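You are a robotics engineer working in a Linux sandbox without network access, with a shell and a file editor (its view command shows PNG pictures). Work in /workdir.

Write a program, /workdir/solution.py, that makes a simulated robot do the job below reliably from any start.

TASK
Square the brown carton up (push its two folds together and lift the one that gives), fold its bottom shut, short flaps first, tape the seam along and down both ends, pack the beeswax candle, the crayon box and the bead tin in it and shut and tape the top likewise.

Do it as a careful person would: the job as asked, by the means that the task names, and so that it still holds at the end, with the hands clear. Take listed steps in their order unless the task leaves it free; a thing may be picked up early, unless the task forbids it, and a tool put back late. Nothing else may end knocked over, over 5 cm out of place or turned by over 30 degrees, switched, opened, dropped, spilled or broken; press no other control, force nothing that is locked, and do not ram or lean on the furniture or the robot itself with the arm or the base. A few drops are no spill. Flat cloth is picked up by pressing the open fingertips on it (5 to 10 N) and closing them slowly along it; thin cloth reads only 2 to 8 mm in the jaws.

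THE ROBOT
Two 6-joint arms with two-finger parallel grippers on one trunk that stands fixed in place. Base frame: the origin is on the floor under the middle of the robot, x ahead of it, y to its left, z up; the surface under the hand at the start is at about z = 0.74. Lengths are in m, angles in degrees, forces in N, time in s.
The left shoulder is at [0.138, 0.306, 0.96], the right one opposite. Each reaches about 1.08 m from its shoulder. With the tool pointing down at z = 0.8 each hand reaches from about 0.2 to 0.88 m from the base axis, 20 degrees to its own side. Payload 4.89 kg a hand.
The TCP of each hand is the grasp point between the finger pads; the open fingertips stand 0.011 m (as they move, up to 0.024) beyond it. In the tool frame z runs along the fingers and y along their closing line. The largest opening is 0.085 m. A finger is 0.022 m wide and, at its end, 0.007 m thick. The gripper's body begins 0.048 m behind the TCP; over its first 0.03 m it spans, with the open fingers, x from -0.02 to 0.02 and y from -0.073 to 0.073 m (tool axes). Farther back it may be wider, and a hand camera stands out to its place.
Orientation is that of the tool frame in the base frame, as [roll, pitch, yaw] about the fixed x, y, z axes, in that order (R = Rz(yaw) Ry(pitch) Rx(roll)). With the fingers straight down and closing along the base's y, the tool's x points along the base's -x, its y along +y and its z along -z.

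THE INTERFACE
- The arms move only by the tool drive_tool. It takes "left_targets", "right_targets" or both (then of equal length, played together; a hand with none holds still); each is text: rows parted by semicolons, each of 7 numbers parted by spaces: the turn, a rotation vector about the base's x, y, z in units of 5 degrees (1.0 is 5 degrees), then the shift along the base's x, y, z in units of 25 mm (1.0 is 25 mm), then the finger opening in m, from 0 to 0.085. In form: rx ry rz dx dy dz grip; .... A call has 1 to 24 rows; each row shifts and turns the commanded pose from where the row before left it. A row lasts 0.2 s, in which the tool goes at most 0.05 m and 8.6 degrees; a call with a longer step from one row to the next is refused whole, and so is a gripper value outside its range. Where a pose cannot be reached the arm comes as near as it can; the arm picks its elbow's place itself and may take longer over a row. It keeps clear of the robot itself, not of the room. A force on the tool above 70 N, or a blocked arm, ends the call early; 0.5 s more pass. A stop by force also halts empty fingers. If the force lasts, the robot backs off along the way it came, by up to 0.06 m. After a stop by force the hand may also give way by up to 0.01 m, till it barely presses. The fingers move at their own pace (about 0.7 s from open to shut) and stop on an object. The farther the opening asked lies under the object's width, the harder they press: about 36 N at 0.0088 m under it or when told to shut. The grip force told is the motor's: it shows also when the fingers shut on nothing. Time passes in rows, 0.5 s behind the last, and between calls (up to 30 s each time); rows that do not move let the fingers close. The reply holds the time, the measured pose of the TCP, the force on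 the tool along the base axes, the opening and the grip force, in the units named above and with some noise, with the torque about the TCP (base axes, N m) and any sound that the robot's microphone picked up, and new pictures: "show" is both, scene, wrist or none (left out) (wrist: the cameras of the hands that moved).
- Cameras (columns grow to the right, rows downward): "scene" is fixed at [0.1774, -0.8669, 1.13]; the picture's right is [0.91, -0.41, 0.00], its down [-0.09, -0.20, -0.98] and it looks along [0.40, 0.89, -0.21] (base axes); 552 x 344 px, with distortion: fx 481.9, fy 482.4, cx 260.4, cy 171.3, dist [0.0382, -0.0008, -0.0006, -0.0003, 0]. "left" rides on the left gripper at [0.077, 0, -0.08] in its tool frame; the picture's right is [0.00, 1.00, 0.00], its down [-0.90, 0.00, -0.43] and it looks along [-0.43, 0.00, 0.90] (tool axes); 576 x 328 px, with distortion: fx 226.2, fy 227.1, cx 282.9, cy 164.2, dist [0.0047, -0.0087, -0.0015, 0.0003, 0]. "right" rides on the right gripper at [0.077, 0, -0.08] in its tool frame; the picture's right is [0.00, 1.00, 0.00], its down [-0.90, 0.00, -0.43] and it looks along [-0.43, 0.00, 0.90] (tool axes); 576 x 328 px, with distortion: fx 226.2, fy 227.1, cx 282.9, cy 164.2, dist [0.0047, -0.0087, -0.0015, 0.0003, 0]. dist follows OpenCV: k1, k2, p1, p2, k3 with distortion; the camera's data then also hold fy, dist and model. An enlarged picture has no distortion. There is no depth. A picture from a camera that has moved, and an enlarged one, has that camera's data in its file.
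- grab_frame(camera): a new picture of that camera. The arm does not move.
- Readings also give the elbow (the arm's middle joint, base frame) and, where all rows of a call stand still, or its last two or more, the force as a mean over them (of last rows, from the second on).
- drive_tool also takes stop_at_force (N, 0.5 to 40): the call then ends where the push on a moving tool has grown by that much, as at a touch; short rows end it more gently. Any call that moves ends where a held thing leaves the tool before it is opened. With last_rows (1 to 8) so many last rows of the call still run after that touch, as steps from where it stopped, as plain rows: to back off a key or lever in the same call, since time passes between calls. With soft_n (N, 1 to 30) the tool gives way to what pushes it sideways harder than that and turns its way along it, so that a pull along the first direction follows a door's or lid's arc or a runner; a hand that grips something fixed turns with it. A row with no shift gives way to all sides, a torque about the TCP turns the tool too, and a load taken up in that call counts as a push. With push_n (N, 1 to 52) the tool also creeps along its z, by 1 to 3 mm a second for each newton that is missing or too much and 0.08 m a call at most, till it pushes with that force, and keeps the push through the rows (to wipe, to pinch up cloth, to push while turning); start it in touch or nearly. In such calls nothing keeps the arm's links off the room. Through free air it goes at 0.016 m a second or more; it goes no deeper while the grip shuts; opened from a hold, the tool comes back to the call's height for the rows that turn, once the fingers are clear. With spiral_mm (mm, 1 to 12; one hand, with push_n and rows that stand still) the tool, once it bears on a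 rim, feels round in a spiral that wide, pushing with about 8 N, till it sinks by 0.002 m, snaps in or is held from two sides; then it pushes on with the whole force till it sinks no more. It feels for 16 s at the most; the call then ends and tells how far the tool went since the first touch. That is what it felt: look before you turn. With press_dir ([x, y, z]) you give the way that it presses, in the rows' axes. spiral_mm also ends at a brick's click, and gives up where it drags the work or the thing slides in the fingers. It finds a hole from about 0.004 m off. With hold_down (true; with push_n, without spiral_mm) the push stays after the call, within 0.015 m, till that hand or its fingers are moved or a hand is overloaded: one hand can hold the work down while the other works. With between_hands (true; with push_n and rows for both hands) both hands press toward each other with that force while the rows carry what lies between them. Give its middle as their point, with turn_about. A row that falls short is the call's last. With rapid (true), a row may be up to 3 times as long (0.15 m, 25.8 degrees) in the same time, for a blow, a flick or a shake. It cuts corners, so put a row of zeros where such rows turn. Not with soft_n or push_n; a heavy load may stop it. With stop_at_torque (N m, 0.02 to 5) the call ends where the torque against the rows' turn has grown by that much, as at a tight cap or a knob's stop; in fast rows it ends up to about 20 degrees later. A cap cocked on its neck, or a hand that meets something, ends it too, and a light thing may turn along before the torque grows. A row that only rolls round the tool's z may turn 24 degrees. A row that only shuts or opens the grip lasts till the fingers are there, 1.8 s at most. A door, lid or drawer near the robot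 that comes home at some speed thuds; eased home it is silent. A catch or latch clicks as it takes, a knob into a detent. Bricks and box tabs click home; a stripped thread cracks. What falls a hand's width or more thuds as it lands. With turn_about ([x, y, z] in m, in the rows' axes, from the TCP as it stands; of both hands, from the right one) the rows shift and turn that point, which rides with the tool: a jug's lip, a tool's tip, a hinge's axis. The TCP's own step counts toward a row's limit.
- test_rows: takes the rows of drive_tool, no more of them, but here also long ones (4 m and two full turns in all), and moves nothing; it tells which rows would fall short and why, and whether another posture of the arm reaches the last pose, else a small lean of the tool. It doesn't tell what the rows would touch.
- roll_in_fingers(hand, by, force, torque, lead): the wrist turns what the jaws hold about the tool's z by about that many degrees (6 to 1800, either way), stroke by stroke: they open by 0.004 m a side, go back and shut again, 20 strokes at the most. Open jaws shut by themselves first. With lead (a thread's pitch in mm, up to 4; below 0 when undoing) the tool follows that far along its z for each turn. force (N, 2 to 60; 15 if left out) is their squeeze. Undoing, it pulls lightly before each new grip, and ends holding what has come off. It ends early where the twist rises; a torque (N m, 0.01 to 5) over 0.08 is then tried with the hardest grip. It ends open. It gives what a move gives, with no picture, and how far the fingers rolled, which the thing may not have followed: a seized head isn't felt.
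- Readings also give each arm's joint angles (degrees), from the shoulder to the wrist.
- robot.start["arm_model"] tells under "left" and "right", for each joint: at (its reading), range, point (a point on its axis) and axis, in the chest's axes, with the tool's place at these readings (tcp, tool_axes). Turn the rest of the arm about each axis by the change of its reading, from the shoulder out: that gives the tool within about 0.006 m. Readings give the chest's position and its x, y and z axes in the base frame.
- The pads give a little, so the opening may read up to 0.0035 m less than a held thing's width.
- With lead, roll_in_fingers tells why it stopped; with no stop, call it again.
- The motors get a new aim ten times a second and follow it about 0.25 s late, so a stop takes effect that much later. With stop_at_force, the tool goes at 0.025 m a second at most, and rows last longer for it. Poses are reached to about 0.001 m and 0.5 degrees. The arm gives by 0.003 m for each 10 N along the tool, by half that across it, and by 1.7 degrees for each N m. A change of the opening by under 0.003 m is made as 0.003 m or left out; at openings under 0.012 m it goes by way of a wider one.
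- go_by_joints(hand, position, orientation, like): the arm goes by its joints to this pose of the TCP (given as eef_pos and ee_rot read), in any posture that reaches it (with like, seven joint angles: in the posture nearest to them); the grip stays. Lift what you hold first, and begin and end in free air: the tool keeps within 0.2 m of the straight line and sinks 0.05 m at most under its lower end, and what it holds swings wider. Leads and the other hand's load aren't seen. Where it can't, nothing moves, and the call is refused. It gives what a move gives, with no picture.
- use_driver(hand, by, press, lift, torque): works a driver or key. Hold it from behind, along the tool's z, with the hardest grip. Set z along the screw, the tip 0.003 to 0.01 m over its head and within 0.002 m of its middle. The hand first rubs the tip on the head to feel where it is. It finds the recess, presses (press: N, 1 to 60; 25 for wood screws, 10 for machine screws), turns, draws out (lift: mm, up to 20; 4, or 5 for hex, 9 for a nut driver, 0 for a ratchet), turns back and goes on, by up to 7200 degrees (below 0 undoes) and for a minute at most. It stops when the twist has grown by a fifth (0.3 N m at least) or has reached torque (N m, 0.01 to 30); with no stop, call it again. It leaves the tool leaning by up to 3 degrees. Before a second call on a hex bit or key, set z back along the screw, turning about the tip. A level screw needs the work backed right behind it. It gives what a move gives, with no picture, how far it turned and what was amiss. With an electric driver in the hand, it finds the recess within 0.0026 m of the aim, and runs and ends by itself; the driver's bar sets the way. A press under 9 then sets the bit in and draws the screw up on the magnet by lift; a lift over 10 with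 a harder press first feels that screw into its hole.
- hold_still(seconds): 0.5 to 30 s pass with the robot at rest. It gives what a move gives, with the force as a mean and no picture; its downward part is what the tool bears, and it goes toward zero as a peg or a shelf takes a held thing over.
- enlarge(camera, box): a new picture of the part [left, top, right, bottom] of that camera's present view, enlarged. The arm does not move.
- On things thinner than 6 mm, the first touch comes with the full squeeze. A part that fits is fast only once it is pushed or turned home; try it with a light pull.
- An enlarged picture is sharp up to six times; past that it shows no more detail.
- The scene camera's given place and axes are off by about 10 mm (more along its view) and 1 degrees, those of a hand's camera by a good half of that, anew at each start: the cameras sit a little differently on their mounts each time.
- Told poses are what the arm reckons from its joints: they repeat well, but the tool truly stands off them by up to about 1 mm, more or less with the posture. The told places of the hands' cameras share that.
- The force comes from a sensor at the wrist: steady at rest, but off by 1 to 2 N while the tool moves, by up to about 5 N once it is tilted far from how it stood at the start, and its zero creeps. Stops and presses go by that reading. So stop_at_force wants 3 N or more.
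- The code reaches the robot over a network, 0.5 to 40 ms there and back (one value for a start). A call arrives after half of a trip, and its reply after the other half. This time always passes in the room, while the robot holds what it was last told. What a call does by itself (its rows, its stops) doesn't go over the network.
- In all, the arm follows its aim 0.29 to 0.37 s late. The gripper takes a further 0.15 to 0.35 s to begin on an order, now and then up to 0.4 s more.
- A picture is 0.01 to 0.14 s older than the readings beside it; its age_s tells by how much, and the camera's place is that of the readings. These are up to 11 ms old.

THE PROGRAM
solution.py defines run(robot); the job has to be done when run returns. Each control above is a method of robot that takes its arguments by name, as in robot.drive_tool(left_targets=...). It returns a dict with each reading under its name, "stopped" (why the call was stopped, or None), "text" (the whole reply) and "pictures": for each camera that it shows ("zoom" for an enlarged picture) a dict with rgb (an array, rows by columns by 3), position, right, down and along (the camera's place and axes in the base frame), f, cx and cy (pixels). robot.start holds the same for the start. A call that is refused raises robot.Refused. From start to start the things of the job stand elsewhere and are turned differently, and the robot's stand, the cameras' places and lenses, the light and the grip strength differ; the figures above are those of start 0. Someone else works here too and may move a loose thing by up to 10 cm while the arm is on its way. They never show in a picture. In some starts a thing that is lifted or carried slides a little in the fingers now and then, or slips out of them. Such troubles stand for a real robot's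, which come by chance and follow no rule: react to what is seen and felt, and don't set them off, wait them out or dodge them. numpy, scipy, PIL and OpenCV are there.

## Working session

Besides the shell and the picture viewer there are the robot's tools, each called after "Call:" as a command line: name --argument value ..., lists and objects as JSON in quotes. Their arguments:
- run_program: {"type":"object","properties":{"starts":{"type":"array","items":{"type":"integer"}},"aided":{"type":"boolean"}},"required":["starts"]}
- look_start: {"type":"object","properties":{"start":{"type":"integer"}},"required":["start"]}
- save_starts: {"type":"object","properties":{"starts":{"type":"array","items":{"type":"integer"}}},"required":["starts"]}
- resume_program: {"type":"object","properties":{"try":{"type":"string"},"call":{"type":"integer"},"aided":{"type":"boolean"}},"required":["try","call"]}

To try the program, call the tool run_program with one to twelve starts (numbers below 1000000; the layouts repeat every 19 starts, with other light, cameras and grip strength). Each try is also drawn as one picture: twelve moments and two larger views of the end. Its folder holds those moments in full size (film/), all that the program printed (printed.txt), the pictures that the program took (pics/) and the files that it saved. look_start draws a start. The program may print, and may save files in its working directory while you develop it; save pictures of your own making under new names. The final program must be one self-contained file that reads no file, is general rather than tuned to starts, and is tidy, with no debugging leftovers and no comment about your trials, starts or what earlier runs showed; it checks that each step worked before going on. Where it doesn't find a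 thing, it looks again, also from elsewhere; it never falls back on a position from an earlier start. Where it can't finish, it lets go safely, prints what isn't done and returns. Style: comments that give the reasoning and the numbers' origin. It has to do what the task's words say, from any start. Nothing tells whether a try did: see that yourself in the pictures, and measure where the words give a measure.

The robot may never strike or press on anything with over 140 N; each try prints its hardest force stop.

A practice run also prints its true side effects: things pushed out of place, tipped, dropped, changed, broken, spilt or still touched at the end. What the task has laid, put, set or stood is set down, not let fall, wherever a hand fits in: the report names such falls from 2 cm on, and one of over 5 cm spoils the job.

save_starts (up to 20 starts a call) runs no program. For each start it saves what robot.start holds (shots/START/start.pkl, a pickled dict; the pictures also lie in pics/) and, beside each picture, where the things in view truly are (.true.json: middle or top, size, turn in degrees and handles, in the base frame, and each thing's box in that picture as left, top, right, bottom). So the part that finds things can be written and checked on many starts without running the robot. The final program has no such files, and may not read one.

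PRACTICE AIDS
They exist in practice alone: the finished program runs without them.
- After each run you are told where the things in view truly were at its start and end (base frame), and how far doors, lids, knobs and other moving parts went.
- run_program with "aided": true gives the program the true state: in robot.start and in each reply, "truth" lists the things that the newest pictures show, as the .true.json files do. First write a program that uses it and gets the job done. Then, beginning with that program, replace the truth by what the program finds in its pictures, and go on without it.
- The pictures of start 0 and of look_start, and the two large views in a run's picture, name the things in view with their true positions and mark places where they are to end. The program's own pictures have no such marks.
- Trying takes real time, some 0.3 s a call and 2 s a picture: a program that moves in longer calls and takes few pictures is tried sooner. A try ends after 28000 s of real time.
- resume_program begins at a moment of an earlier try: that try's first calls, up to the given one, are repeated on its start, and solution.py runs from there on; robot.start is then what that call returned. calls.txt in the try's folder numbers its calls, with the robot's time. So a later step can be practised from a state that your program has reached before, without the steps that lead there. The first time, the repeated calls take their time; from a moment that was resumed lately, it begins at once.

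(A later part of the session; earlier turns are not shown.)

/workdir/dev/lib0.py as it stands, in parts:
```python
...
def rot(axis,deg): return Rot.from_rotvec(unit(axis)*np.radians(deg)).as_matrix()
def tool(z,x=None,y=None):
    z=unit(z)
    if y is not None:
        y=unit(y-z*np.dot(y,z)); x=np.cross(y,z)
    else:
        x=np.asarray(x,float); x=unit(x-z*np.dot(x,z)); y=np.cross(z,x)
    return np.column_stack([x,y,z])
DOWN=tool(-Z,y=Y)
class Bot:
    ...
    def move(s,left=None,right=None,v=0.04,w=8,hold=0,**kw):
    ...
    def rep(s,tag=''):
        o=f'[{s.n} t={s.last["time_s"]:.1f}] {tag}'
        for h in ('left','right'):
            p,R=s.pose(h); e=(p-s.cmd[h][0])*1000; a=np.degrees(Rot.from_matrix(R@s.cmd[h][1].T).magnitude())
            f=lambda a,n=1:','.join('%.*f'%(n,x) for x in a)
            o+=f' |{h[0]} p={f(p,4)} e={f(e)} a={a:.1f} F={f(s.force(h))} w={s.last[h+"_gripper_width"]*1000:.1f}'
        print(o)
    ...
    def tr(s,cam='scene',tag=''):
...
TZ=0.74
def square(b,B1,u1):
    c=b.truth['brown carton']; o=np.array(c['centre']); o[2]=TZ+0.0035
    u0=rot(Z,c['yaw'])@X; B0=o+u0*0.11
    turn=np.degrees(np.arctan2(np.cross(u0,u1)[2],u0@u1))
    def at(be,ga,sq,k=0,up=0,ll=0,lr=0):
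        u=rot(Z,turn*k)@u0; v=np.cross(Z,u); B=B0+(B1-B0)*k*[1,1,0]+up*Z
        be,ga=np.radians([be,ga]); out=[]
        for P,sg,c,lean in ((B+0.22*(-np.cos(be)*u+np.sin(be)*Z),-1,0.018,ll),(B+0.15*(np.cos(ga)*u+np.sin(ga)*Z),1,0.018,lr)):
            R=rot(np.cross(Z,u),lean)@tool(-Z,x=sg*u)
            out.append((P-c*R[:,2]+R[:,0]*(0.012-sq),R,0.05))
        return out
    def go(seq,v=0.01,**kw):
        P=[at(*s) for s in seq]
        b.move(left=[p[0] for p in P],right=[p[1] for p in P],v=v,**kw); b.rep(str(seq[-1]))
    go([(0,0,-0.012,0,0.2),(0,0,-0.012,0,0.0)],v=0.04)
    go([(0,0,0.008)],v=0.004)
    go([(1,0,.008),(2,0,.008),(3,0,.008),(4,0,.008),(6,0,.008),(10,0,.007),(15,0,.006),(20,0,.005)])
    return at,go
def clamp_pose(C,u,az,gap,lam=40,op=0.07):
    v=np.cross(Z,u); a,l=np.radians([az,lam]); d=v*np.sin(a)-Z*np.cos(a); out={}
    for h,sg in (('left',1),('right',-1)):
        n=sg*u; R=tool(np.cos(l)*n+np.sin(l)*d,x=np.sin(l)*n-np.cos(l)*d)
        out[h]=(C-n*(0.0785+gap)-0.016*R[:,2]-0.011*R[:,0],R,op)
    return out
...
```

```bash
cd /workdir; D=$(ls -d runs/* | tail -1); head -c 1500 $D/printed.txt
```

```text
[1 t=4.0] (0, 0, -0.012, 0, 0.0) |l p=0.7118,0.2499,0.7623 e=-0.2,-0.1,0.8 a=0.2 F=-0.3,-0.3,0.7 w=50.4 |r p=0.7127,-0.1685,0.7623 e=0.7,-0.5,0.8 a=0.2 F=0.0,-1.0,0.3 w=50.4
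[2 t=5.7] (0, 0, 0.008) |l p=0.7120,0.2369,0.7620 e=0.0,6.9,0.5 a=0.9 F=0.3,17.3,0.3 w=50.4 |r p=0.7129,-0.1546,0.7619 e=0.9,-6.6,0.4 a=0.7 F=0.1,-18.9,1.6 w=50.8
[3 t=8.5] (20, 0, 0.005) |l p=0.7118,0.2245,0.8379 e=-0.2,4.8,1.2 a=0.7 F=0.7,12.6,1.9 w=50.4 |r p=0.7131,-0.1551,0.7618 e=1.1,-4.1,0.3 a=0.4 F=-0.1,-11.7,0.3 w=50.8
55 t=12 sq 3.30 Fz -0.67 -0.78
70 t=15 sq 3.10 Fz -0.24 -0.96
90 t=18 sq 1.85 Fz -0.52 -1.41
wait t=28 sq 1.85 Fz -0.53 -1.44
90 t=30 sq 1.83 Fz -0.55 -1.42
110 t=33 sq 2.20 Fz -0.44 -0.60
130 t=36 sq 2.98 Fz -0.78 0.69
144 t=39 sq 7.08 Fz -3.55 2.85
156 t=42 sq 38.00 Fz 11.38 -12.78
 back B=-0 back T=-0 back wall=45 front B=0 front T=0 left B=0 left T=0 left wall=135 right B=1 c=[0.714, 0.075, 0.868] yaw=81.0 tilt=94
wait t=53 sq 37.98 Fz 11.35 -12.71
 t=54 sq 37.97 Fz 11.35 -12.66
   stopped: stopped in row 3 (left hand): the held thing left the tool; the commanded pose is now the 
144 t=58 sq 1.65 Fz -0.58 -0.01
130 t=61 sq 2.67 Fz 0.75 1.17
120 t=64 sq 2.12 Fz 8.12 -0.31
110 t=66 sq 3.70 Fz 16.66 0.50
 back B=-0 back T=-0 back wall=110 front B=0 front T=0 left B=0 left T=0 left wall=70 right B=1 c=[0.715, 0.093, 0.844] yaw=-91.0 tilt=67
   stopped: stopped in row 2 (left hand): the held thing left the tool; the commanded pose is now the 
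100 t=69 sq 0.07 Fz 0.16 0.09
90 t=72 sq 
```

```bash
cd /workdir
python3 - <<'E'
s=open('dev/lib0.py').read()
a=s.index("def square("); e=s.index("def clamp_pose")
s=s[:a]+'''def tip(w): return float(np.interp(w,[0,.03,.05,.07,.085],[.024,.0235,.021,.016,.011]))
def square(b,B1,u1,over=145):
    c=b.truth['brown carton']; o=np.array(c['centre']); o[2]=TZ+0.0035
    u0=rot(Z,c['yaw'])@X; B0=o+u0*0.11
    turn=np.degrees(np.arctan2(np.cross(u0,u1)[2],u0@u1))
    def fr(k):
        u=rot(Z,turn*k)@u0
        return B0+(B1-B0)*k*[1,1,0],u,np.cross(Z,u)
    def L(be,du,dz,lean,w,k=0,inner=False):
        B,u,v=fr(k); t=np.radians(be); P=B+0.22*(-np.cos(t)*u+np.sin(t)*Z)+du*u+dz*Z
        R=rot(v,-lean)@tool(-Z,x=-v)
        return (P-tip(w)*R[:,2]-(-1 if inner else 1)*w/2*R[:,1],R,w)
    def Rr(du,lean=0,dz=0,k=0):
        B,u,v=fr(k); R=rot(v,lean)@tool(-Z,x=u)
        P=B+(0.1515+du)*u+(-0.0025+dz+0.022*np.sin(np.radians(lean)))*Z
        return (P-tip(.05)*R[:,2]+0.011*R[:,0],R,0.05)
    def go(seq,v=0.01,tag='',**kw):
        b.move(left=[p[0] for p in seq],right=[p[1] for p in seq],v=v,**kw); b.rep(tag)
    go([(L(0,-.014,.2,7.5,.085),Rr(.012,dz=.2)),(L(0,-.014,-.002,7.5,.085),Rr(.012))],v=0.04,tag='down')
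    go([(L(0,.0065,-.002,7.5,.085),Rr(-.008))],v=0.004,tag='squeezed')
    go([(L(a,.0065-a*.00015,-.002,7.5,.085),Rr(-.008+a*.00015)) for a in (1,2,3,4,6,10,15,20)],tag='20'); b.tr()
    go([(L(30,0,-.004,10,.07,0.2),Rr(-.003,k=.2)),(L(40,-.002,-.005,14,.05,.5),Rr(-.001,k=.5)),(L(50,-.003,-.006,19,.03,.8),Rr(0,k=.8)),(L(60,-.003,-.006,19,.03,1),Rr(0.001,5,k=1)),
        (L(75,-.0035,-.006,19,.03,1),Rr(0,18,k=1)),(L(90,-.0035,-.006,19,.03,1),Rr(0.002,30,k=1))],tag='90'); b.tr()
    b.move(left=L(90,.025,.001,17,.03,1,True),v=0.002,hold=2); b.rep('press')
    b.move(left=L(90,.025,.001,0,.03,1,True),right=Rr(.03,30,dz=.02,k=1),v=0.006,w=3); b.rep('off'); b.tr()
    b.move(right=[Rr(.06,30,dz=.1,k=1),Rr(.25,0,dz=.3,k=1)])
    for seq in ((95,100,105,110),(120,130),(138,over)):
        b.move(left=[L(a,.025,.0015,0,.03,1,True) for a in seq],v=0.012); b.rep(str(seq)); b.tr()
    b.move(left=[L(a,.025,.0035,0,.03,1,True) for a in (138,130,120,110,100)]+[L(90,.025,.012,0,.03,1,True),L(90,.025,.08,0,.03,1,True)],v=0.012); b.rep('back'); b.tr()
'''+s[e:]
open('dev/lib0.py','w').write(s)
E
cat > dev/e5.py <<'E'
def run(robot):
    b=Bot(robot); u=-Y
    square(b,np.array([0.645,0.13,0]),u)
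    c=np.array(b.truth['brown carton']['centre'])
    b.move(left=([0.6,0.3,1.08],DOWN),right=([0.6,-0.15,1.08],DOWN)); b.tr()
    turn(b,c+u*0.077,u,0.1135,0.126,[0.645,0.065])
    b.move(left=([0.6,0.3,1.08],DOWN),right=([0.6,-0.15,1.08],DOWN)); b.tr()
    for k,t in b.truth.items():
        if 'carton' in k: print(k[13:],t.get('centre'),t.get('pivot'))
E
cat dev/lib0.py dev/e5.py > solution.py
```

```text
(no output)
```

Call:
run_program --starts '[14]' --aided true

```text
start 14: the program ran to its end; ended at 60 s after 34 calls; force stops 0; side effects: none; picture: runs/011_start14/film.png
truly, at the start (base frame, m): brown carton middle [0.712, 0.116, 0.742], turned -90.0 degrees; beeswax candle middle [0.802, 0.424, 0.765], turned 101.0 degrees; brown carton inside top [0.667, 0.115, 0.818], turned -90.0 degrees; crayon box middle [0.716, 0.407, 0.763], turned 101.0 degrees; bead tin middle [0.63, 0.39, 0.763], turned 101.0 degrees; brown carton back bottom flap middle [0.624, -0.035, 0.751], turned to 0.0 degrees (shut 90.0, open 0.0); brown carton right bottom flap middle [0.628, -0.07, 0.744], turned to -0.0 degrees (shut 90.0, open 0.0); brown carton back wall middle [0.713, -0.034, 0.751], turned to 178.0 degrees (shut 90.0, open 0.0); brown carton front bottom flap middle [0.623, 0.115, 0.742], turned to 0.0 degrees (shut 90.0, open 0.0); brown carton left bottom flap middle [0.627, 0.15, 0.748], turned to 0.0 degrees (shut 90.0, open 0.0); red project board middle [0.716, 0.407, 0.744], turned 101.0 degrees; brown carton left wall middle [0.712, 0.151, 0.748], turned to 2.0 degrees (shut 90.0, open 0.0); brown carton back top flap middle [0.802, -0.034, 0.751], turned to 0.0 degrees (shut 90.0, open 0.0); blue tape gun middle [0.669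, -0.248, 0.769], turned -11.0 degrees; brown carton front top flap middle [0.801, 0.116, 0.742], turned to 0.0 degrees (shut 90.0, open 0.0); brown carton left top flap middle [0.797, 0.151, 0.748], turned to 0.0 degrees (shut 90.0, open 0.0)
truly, at the end (base frame, m): brown carton middle [0.643, -0.037, 0.846], turned 90.0 degrees; beeswax candle middle [0.802, 0.424, 0.765], turned 101.0 degrees; crayon box middle [0.716, 0.407, 0.763], turned 101.0 degrees; bead tin middle [0.63, 0.39, 0.763], turned 101.0 degrees; brown carton front bottom flap middle [0.554, -0.038, 0.846], turned to 0.7 degrees (shut 90.0, open 0.0); brown carton front top flap middle [0.732, -0.037, 0.846], turned to 0.0 degrees (shut 90.0, open 0.0); brown carton left bottom flap middle [0.559, -0.094, 0.792], turned to 0.1 degrees (shut 90.0, open 0.0); brown carton left wall middle [0.644, -0.093, 0.792], turned to 42.1 degrees (shut 90.0, open 0.0); brown carton left top flap middle [0.729, -0.092, 0.792], turned to 0.1 degrees (shut 90.0, open 0.0); brown carton right wall middle [0.642, 0.13, 0.795], turned to 42.1 degrees (shut 90.0, open 0.0); brown carton right bottom flap middle [0.557, 0.129, 0.795], turned to 0.2 degrees (shut 90.0, open 0.0); blue tape gun middle [0.669, -0.248, 0.769], turned -11.0 degrees; brown carton right top flap middle [0.727, 0.13, 0.795], turned to 0.1 degrees (shut 90.0, open 0.0); red project board middle [0.716, 0.407, 0.744], turned 101.0 degrees; brown carton back bottom flap middle [0.554, 0.073, 0.742], turned to 0.2 degrees (shut 90.0, open 0.0); brown carton back wall middle [0.642, 0.074, 0.742], turned to 137.9 degrees (shut 90.0, open 0.0)
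truly, parts that move: brown carton back bottom flap turns from 90 (shut) to 0 (open) degrees: 0 at the start, 0 to 0.2 on the way, 0.2 at the end; brown carton right bottom flap turns from 90 (shut) to 0 (open) degrees: -0 at the start, -0 to 0.2 on the way, 0.2 at the end; brown carton back wall turns from 90 (shut) to 0 (open) degrees: 178 at the start, 49.3 to 178 on the way, 137.9 at the end; brown carton front bottom flap turns from 90 (shut) to 0 (open) degrees: 0 at the start, 0 to 0.7 on the way, 0.7 at the end; brown carton left bottom flap turns from 90 (shut) to 0 (open) degrees: 0 at the start, 0 to 0.1 on the way, 0.1 at the end; brown carton left wall turns from 90 (shut) to 0 (open) degrees: 2 at the start, 2 to 130.7 on the way, 42.1 at the end; brown carton back top flap turns from 90 (shut) to 0 (open) degrees: 0 at the start, 0 to 0.1 on the way, 0.1 at the end; brown carton front top flap turns from 90 (shut) to 0 (open) degrees: 0 at the start, 0 to 0 on the way, 0 at the end
-0.4,0.0 a=0.2 F=0.7,-0.9,-0.4 w=50.4
 back B=0 back T=0 back wall=56 front B=0 front T=-0 left B=0 left T=0 left wall=124 right B=0 right T=0 right wall=124 c=[0.644, 0.04, 0.869] yaw=91.0 tilt=180
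[19 t=36.4] back |l p=0.6444,0.1206,1.0666 e=-0.6,0.6,-0.4 a=0.3 F=0.1,0.2,-0.9 w=30.4 |r p=0.6450,-0.2829,1.0619 e=0.0,-0.4,-0.1 a=0.2 F=0.7,-0.7,-0.1 w=50.4
 back T=0 back wall=103 front B=0 front T=-0 left B=0 left T=0 left wall=77 right B=0 right T=0 right wall=77 c=[0.646, -0.071, 0.892] yaw=91.0 tilt=180
 back B=0 back wall=103 front B=0 front T=-0 left B=0 left T=0 left wall=77 right B=0 right T=0 right wall=77 c=[0.646, -0.071, 0.892] yaw=91.0 tilt=180
[23 t=43.4] pre |l p=0.6428,-0.0196,0.8550 e=-1.9,0.6,0.2 a=0.1 F=-0.4,-1.7,0.2 w=70.3 |r p=0.6441,-0.2759,0.8547 e=-0.6,-0.1,-0.1 a=0.2 F=2.0,-1.9,2.1 w=70.3
[24 t=45.2] squeeze |l p=0.6431,-0.0520,0.8548 e=-1.6,1.2,-0.0 a=0.3 F=0.2,-0.6,-0.9 w=70.3 |r p=0.6446,-0.2434,0.8543 e=-0.1,-0.6,-0.5 a=0.2 F=2.2,-3.0,1.3 w=70.3
 back B=0 back T=0 back wall=154 front B=1 front T=-0 left B=0 left T=0 left wall=26 right B=0 right wall=26 c=[0.646, -0.078, 0.811] yaw=90.0 tilt=180
[27 t=51.6] turned |l p=0.6447,0.1613,0.8796 e=-1.6,1.5,0.3 a=0.1 F=0.9,0.1,-3.0 w=70.3 |r p=0.6458,-0.0299,0.8790 e=-0.5,-0.1,-0.3 a=0.2 F=3.1,-1.0,3.3 w=70.3
 back B=0 back T=0 back wall=144 front B=1 front T=0 left B=0 left T=0 left wall=36 right B=0 right T=0 right wall=36 c=[0.643, -0.047, 0.834] yaw=90.0 tilt=180
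[29 t=52.9] down |l p=0.6447,0.1617,0.8670 e=-1.6,1.9,-0.3 a=0.1 F=0.6,0.2,-2.4 w=70.3 |r p=0.6462,-0.0294,0.8666 e=-0.1,0.4,-0.7 a=0.2 F=2.4,-1.2,3.8 w=70.3
 back B=0 back T=0 back wall=149 front B=1 front T=0 left B=0 left T=0 left wall=31 right B=0 right T=0 right wall=31 c=[0.643, -0.055, 0.822] yaw=90.0 tilt=180
 back B=0 front B=1 front T=0 left B=0 left T=0 left wall=42 right B=0 right T=0 right wall=42 c=[0.643, -0.037, 0.846] yaw=90.0 tilt=180
 [0.643, -0.037, 0.846] None
inside None None
front bottom flap [0.554, -0.038, 0.846] [0.593, -0.038, 0.846]
front top flap [0.732, -0.037, 0.846] [0.694, -0.037, 0.846]
left bottom flap [0.559, -0.094, 0.792] [0.597, -0.093, 0.792]
left wall [0.644, -0.093, 0.792] [0.643, -0.036, 0.743]
left top flap [0.729, -0.092, 0.792] [0.69, -0.093, 0.792]
right wall [0.642, 0.13, 0.795] [0.643, 0.073, 0.844]
right bottom flap [0.557, 0.129, 0.795] [0.595, 0.129, 0.795]
right top flap [0.727, 0.13, 0.795] [0.689, 0.13, 0.795]
back bottom flap [0.554, 0.073, 0.742] [0.592, 0.073, 0.742]
```

```bash
cd /workdir; D=$(ls -d runs/* | tail -1); head -c -1900 $D/printed.txt | sed 's/back B.*back wall/bw/; s/front B.*left wall/lw/'; cp $D/film.png m.png
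```

```text
[1 t=4.4] down |l p=0.7121,0.1997,0.7587 e=0.1,0.4,0.7 a=0.2 F=0.2,-0.7,-0.1 w=85.1 |r p=0.7132,-0.1684,0.7622 e=1.2,0.1,0.2 a=0.1 F=0.4,-0.6,0.6 w=50.4
[2 t=6.2] squeezed |l p=0.7122,0.1848,0.7580 e=0.2,6.0,0.0 a=0.7 F=-0.2,15.2,-0.1 w=85.8 |r p=0.7130,-0.1540,0.7619 e=1.0,-5.5,-0.1 a=0.6 F=-0.4,-16.4,1.3 w=50.4
[3 t=9.1] 20 |l p=0.7129,0.1757,0.8343 e=0.9,7.2,1.1 a=1.0 F=0.2,17.6,2.6 w=85.8 |r p=0.7135,-0.1561,0.7618 e=1.5,-4.6,-0.2 a=0.5 F=0.0,-15.5,0.0 w=50.4
 bw=178 lw=2 right B=-0 c=[0.713, 0.111, 0.796] yaw=-90.0 tilt=12
[6 t=16.6] 90 |l p=0.6446,0.1270,0.9862 e=-0.4,0.0,1.6 a=0.3 F=1.0,0.8,3.3 w=31.5 |r p=0.6456,-0.0431,0.7641 e=0.6,0.4,-0.6 a=0.4 F=1.7,-1.8,-0.4 w=50.4
 bw=86 lw=94 right B=0 right T=0 c=[0.645, 0.13, 0.853] yaw=61.0 tilt=90
[8 t=18.1] press |l p=0.6449,0.1267,0.9859 e=-0.1,0.5,3.3 a=0.2 F=0.2,0.9,7.9 w=31.5 |r p=0.6456,-0.0431,0.7641 e=0.6,0.4,-0.6 a=0.4 F=1.7,-2.4,-0.4 w=50.4
[9 t=19.9] off |l p=0.6445,0.1206,0.9903 e=-0.5,0.6,2.3 a=0.5 F=0.7,1.0,4.1 w=30.1 |r p=0.6455,-0.0714,0.7846 e=0.5,0.1,-0.1 a=0.3 F=1.7,-0.9,0.5 w=50.4
 bw=90 lw=90 right B=0 right T=0 c=[0.645, 0.129, 0.853] yaw=-87.0 tilt=90
[12 t=24.8] (95, 100, 105, 110) |l p=0.6447,0.0448,0.9770 e=-0.3,0.0,1.8 a=0.6 F=0.9,0.4,3.7 w=30.4 |r p=0.6449,-0.2829,1.0620 e=-0.1,-0.4,0.0 a=0.2 F=0.1,-0.7,-0.1 w=50.4
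 bw=70 lw=110 right B=0 right T=0 right wall=110 c=[0.645, 0.091, 0.847] yaw=90.0 tilt=110
[14 t=27.0] (120, 130) |l p=0.6442,-0.0211,0.9370 e=-0.8,0.3,-0.0 a=0.4 F=-0.8,0.2,0.9 w=30.1 |r p=0.6449,-0.2829,1.0621 e=-0.1,-0.4,0.1 a=0.2 F=0.1,-0.7,0.1 w=50.4
 bw=49 lw=131 right B=0 right T=0 right wall=131 c=[0.644, 0.059, 0.829] yaw=90.0 tilt=131
[16 t=29.5] (138, 145) |l p=0.6444,-0.0606,0.8942 e=-0.6,-0.4,-0.5 a=0.4 F=-0.1,-0.1,0.9 w=30.4 |r p=0.6449,-0.2829,1.0620 e=-0.1,-0.4,0.0 a=0.2 F=0.7,-0.9,-0.4 w=50.4
 bw=56 lw=124 right B=0 right T=0 right wall=124 c=[0.644, 0.04, 0.869] yaw=91.0 tilt=180
[19 t=36.4] back |l p=0.6444,0.1206,1.0666 e=-0.6,0.6,-0.4 a=0.3 F=0.1,0.2,-0.9 w=30.4 |r p=0.6450,-0.2829,1.0619 e=0.0,-0.4,-0.1 a=0.2 F=0.7,-0.7,-0.1 w=50.4
 back T=0 back wall=103 lw=77 right B=0 right T=0 right wall=77 c=[0.646, -0.071, 0.892] yaw=91.0 tilt=180
 bw=103 lw=77 right B=0 rig
```

View /workdir/m.png

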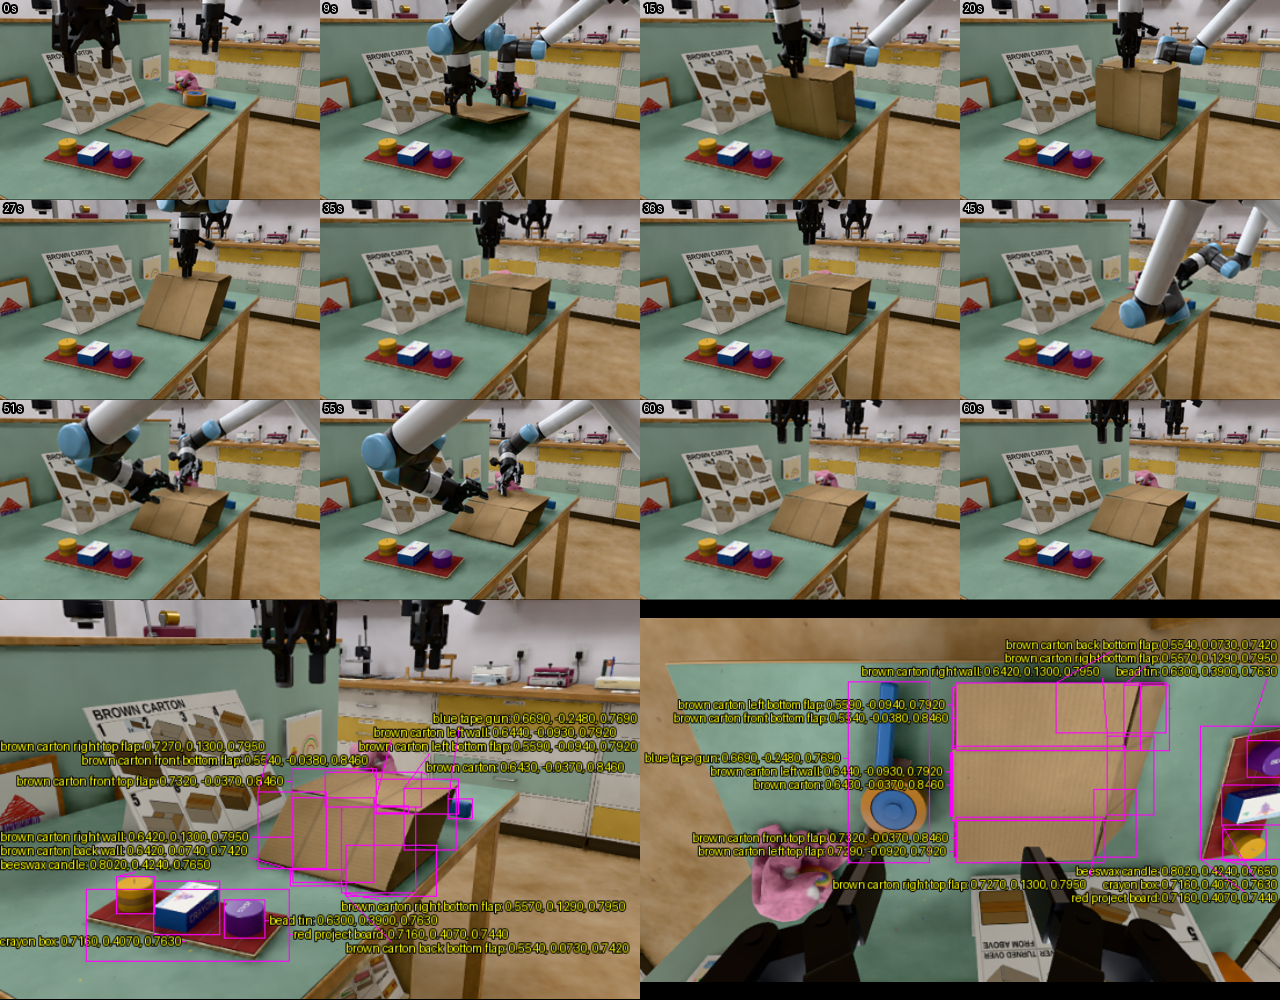

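```bash
cd /workdir; ls; ls dev runs; cat dev/lib0.py; cat dev/e5.py
```

```text
dev
m.png
m_right.png
m_scene.png
mont.py
pics
runs
shots
solution.py
start0
summ.py
dev:
e1.py
e2.py
e3.py
e4.py
e5.py
kin.py
lib0.py
vis.py

runs:
002_start3
003_start0
004_start14
005_start14
006_start14
007_start14
008_start14
009_start14
010_start14
011_start14
import numpy as np, time
from scipy.spatial.transform import Rotation as Rot
np.set_printoptions(precision=4,suppress=True,linewidth=160)
X,Y,Z=np.eye(3)
def unit(v):
    v=np.asarray(v,float); return v/np.linalg.norm(v)
def rot(axis,deg): return Rot.from_rotvec(unit(axis)*np.radians(deg)).as_matrix()
def tool(z,x=None,y=None):
    z=unit(z)
    if y is not None:
        y=unit(y-z*np.dot(y,z)); x=np.cross(y,z)
    else:
        x=np.asarray(x,float); x=unit(x-z*np.dot(x,z)); y=np.cross(z,x)
    return np.column_stack([x,y,z])
DOWN=tool(-Z,y=Y)
class Bot:
    def __init__(s,robot):
        s.r=robot; s.last=robot.start; s.cmd={}; s.grip={}; s.truth={}; s.n=0
        s.take(robot.start)
        for h in ('left','right'):
            s.cmd[h]=s.pose(h); s.grip[h]=min(0.085,round(s.last[h+'_gripper_width'],3))
    def take(s,r):
        if 'left_eef_pos' in r: s.last=r
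        t=r.get('truth')
        if t:
            if isinstance(t,dict): t=t.get('things',t)
            for k in t: s.truth[k['name']]=k
        return r
    def call(s,name,**kw):
        s.n+=1
        return s.take(getattr(s.r,name)(**kw))
    def pose(s,h):
        return np.array(s.last[h+'_eef_pos']),Rot.from_euler('xyz',s.last[h+'_ee_rot'],degrees=True).as_matrix()
    def force(s,h): return np.array(s.last[h+'_ft_force'])
    def sync(s,h): s.cmd[h]=s.pose(h)
    def play(s,paths,**kw):
        "paths: hand -> list of (p,R,grip) absolute, one per row"
        n=len(next(iter(paths.values())))
        show=kw.pop('show',None)
        for a in range(0,n,24):
            args={}
            for h,path in paths.items():
                p0,R0=s.cmd[h]; rows=[]
                for p,R,g in path[a:a+24]:
                    rv=np.degrees(Rot.from_matrix(R@R0.T).as_rotvec())/5; d=(p-p0)/0.025
                    rows.append(' '.join('%.5f'%v for v in [*rv,*d])+' %.4f'%g); p0,R0=p,R
                args[h+'_targets']='; '.join(rows)
            if show and a+24>=n: args['show']=show
            r=s.call('drive_tool',**args,**kw)
            for h,path in paths.items():
                p,R,g=path[a:a+24][-1]; s.cmd[h]=(p,R); s.grip[h]=g
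            if r['stopped']:
                for h in paths: s.sync(h)
                print('   stopped:',r['stopped'][:90])
                return r
        return r
    def move(s,left=None,right=None,v=0.04,w=8,hold=0,**kw):
        "left/right: (p,R,grip) or list of these; None entries keep the value"
        goals={h:(g if isinstance(g,list) else [g]) for h,g in (('left',left),('right',right)) if g is not None}
        cur={h:(*s.cmd[h],s.grip[h]) for h in goals}; paths={h:[] for h in goals}
        for k in range(max(len(g) for g in goals.values())):
            nxt={}; n=1
            for h in goals:
                g=goals[h][min(k,len(goals[h])-1)]; g=list(g)+[None]*(3-len(g))
                g=[c if a is None else a for a,c in zip(g,cur[h])]; g[0]=np.asarray(g[0],float); nxt[h]=g
                n=max(n,np.linalg.norm(g[0]-cur[h][0])/v,np.degrees(Rot.from_matrix(g[1]@cur[h][1].T).magnitude())/w)
            n=int(np.ceil(n-1e-6))
            for h in goals:
                rv=Rot.from_matrix(nxt[h][1]@cur[h][1].T).as_rotvec()
                for i in range(1,n+1):
                    paths[h].append((cur[h][0]+(nxt[h][0]-cur[h][0])*i/n,Rot.from_rotvec(rv*i/n).as_matrix()@cur[h][1],nxt[h][2]))
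            cur=nxt
        for h in paths: paths[h]+=[paths[h][-1]]*hold
        return s.play(paths,**kw)
    def rep(s,tag=''):
        o=f'[{s.n} t={s.last["time_s"]:.1f}] {tag}'
        for h in ('left','right'):
            p,R=s.pose(h); e=(p-s.cmd[h][0])*1000; a=np.degrees(Rot.from_matrix(R@s.cmd[h][1].T).magnitude())
            f=lambda a,n=1:','.join('%.*f'%(n,x) for x in a)
            o+=f' |{h[0]} p={f(p,4)} e={f(e)} a={a:.1f} F={f(s.force(h))} w={s.last[h+"_gripper_width"]*1000:.1f}'
        print(o)
    def look(s,cam): return s.call('grab_frame',camera=cam)
    def cam_at(s,cam_pos,target,down):
        "tool pose which puts the hand camera at cam_pos looking at target"
        al=unit(np.asarray(target)-cam_pos); dn=unit(down-al*np.dot(down,al)); ri=np.cross(dn,al)
        C=np.column_stack([ri,dn,al]); Ct=np.column_stack([[0,1,0],unit([-.902,0,-.431]),unit([-.431,0,.902])])
        R=C@Ct.T
        return cam_pos-R@np.array([0.077,0,-0.08]),R
    def tr(s,cam='scene',tag=''):
        s.truth={k:v for k,v in s.truth.items() if 'carton' not in k}
        for c in cam.split(): s.look(c)
        o=tag+' '
        for k,v in sorted(s.truth.items()):
            if 'now' in v: o+=f"{k[13:].replace(' flap','').replace('bottom','B').replace('top','T')}={v['now']:.0f} "
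        c=s.truth.get('brown carton')
        if c: o+=f"c={c['centre']} yaw={c['yaw']} tilt={c['tilt']}"
        print(o)
TZ=0.74
def tip(w): return float(np.interp(w,[0,.03,.05,.07,.085],[.024,.0235,.021,.016,.011]))
def square(b,B1,u1,over=145):
    c=b.truth['brown carton']; o=np.array(c['centre']); o[2]=TZ+0.0035
    u0=rot(Z,c['yaw'])@X; B0=o+u0*0.11
    turn=np.degrees(np.arctan2(np.cross(u0,u1)[2],u0@u1))
    def fr(k):
        u=rot(Z,turn*k)@u0
        return B0+(B1-B0)*k*[1,1,0],u,np.cross(Z,u)
    def L(be,du,dz,lean,w,k=0,inner=False):
        B,u,v=fr(k); t=np.radians(be); P=B+0.22*(-np.cos(t)*u+np.sin(t)*Z)+du*u+dz*Z
        R=rot(v,-lean)@tool(-Z,x=-v)
        return (P-tip(w)*R[:,2]-(-1 if inner else 1)*w/2*R[:,1],R,w)
    def Rr(du,lean=0,dz=0,k=0):
        B,u,v=fr(k); R=rot(v,lean)@tool(-Z,x=u)
        P=B+(0.1515+du)*u+(-0.0025+dz+0.022*np.sin(np.radians(lean)))*Z
        return (P-tip(.05)*R[:,2]+0.011*R[:,0],R,0.05)
    def go(seq,v=0.01,tag='',**kw):
        b.move(left=[p[0] for p in seq],right=[p[1] for p in seq],v=v,**kw); b.rep(tag)
    go([(L(0,-.014,.2,7.5,.085),Rr(.012,dz=.2)),(L(0,-.014,-.002,7.5,.085),Rr(.012))],v=0.04,tag='down')
    go([(L(0,.0065,-.002,7.5,.085),Rr(-.008))],v=0.004,tag='squeezed')
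    go([(L(a,.0065-a*.00015,-.002,7.5,.085),Rr(-.008+a*.00015)) for a in (1,2,3,4,6,10,15,20)],tag='20'); b.tr()
    go([(L(30,0,-.004,10,.07,0.2),Rr(-.003,k=.2)),(L(40,-.002,-.005,14,.05,.5),Rr(-.001,k=.5)),(L(50,-.003,-.006,19,.03,.8),Rr(0,k=.8)),(L(60,-.003,-.006,19,.03,1),Rr(0.001,5,k=1)),
        (L(75,-.0035,-.006,19,.03,1),Rr(0,18,k=1)),(L(90,-.0035,-.006,19,.03,1),Rr(0.002,30,k=1))],tag='90'); b.tr()
    b.move(left=L(90,.025,.001,17,.03,1,True),v=0.002,hold=2); b.rep('press')
    b.move(left=L(90,.025,.001,0,.03,1,True),right=Rr(.03,30,dz=.02,k=1),v=0.006,w=3); b.rep('off'); b.tr()
    b.move(right=[Rr(.06,30,dz=.1,k=1),Rr(.25,0,dz=.3,k=1)])
    for seq in ((95,100,105,110),(120,130),(138,over)):
        b.move(left=[L(a,.025,.0015,0,.03,1,True) for a in seq],v=0.012); b.rep(str(seq)); b.tr()
    b.move(left=[L(a,.025,.0035,0,.03,1,True) for a in (138,130,120,110,100)]+[L(90,.025,.012,0,.03,1,True),L(90,.025,.08,0,.03,1,True)],v=0.012); b.rep('back'); b.tr()
def clamp_pose(C,u,az,gap,lam=40,op=0.07):
    v=np.cross(Z,u); a,l=np.radians([az,lam]); d=v*np.sin(a)-Z*np.cos(a); out={}
    for h,sg in (('left',1),('right',-1)):
        n=sg*u; R=tool(np.cos(l)*n+np.sin(l)*d,x=np.sin(l)*n-np.cos(l)*d)
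        out[h]=(C-n*(0.0785+gap)-0.016*R[:,2]-0.011*R[:,0],R,op)
    return out
def both(b,seq,**kw):
    return b.move(left=[s['left'] for s in seq],right=[s['right'] for s in seq],**kw)
def turn(b,C,u,h0,h1,C1):
    C=np.array([C[0],C[1],TZ+h0]); C1=np.array([C1[0],C1[1],TZ+h1])
    both(b,[clamp_pose(C+0.15*Z,u,45,0.04),clamp_pose(C,u,45,0.03)]); b.rep('pre')
    both(b,[clamp_pose(C,u,45,-0.003)],v=0.006); b.rep('squeeze'); b.tr()
    seq=[]
    for a in np.arange(0,91,7.5):
        k=a/90; t=np.radians(a); P=C+(C1-C)*k; P[2]=TZ+h0*np.cos(t)+h1*np.sin(t)+0.012
        seq.append(clamp_pose(P,u,45-a,-0.003))
    both(b,seq,v=0.015); b.rep('turned'); b.tr()
    both(b,[clamp_pose(C1,u,-45,-0.003)],v=0.004); b.rep('down')
    both(b,[clamp_pose(C1,u,-45,0.03)],v=0.006); b.tr()
    both(b,[clamp_pose(C1+0.15*Z,u,-45,0.05)])
def run(robot):
    b=Bot(robot); u=-Y
    square(b,np.array([0.645,0.13,0]),u)
    c=np.array(b.truth['brown carton']['centre'])
    b.move(left=([0.6,0.3,1.08],DOWN),right=([0.6,-0.15,1.08],DOWN)); b.tr()
    turn(b,c+u*0.077,u,0.1135,0.126,[0.645,0.065])
    b.move(left=([0.6,0.3,1.08],DOWN),right=([0.6,-0.15,1.08],DOWN)); b.tr()
    for k,t in b.truth.items():
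        if 'carton' in k: print(k[13:],t.get('centre'),t.get('pivot'))
```

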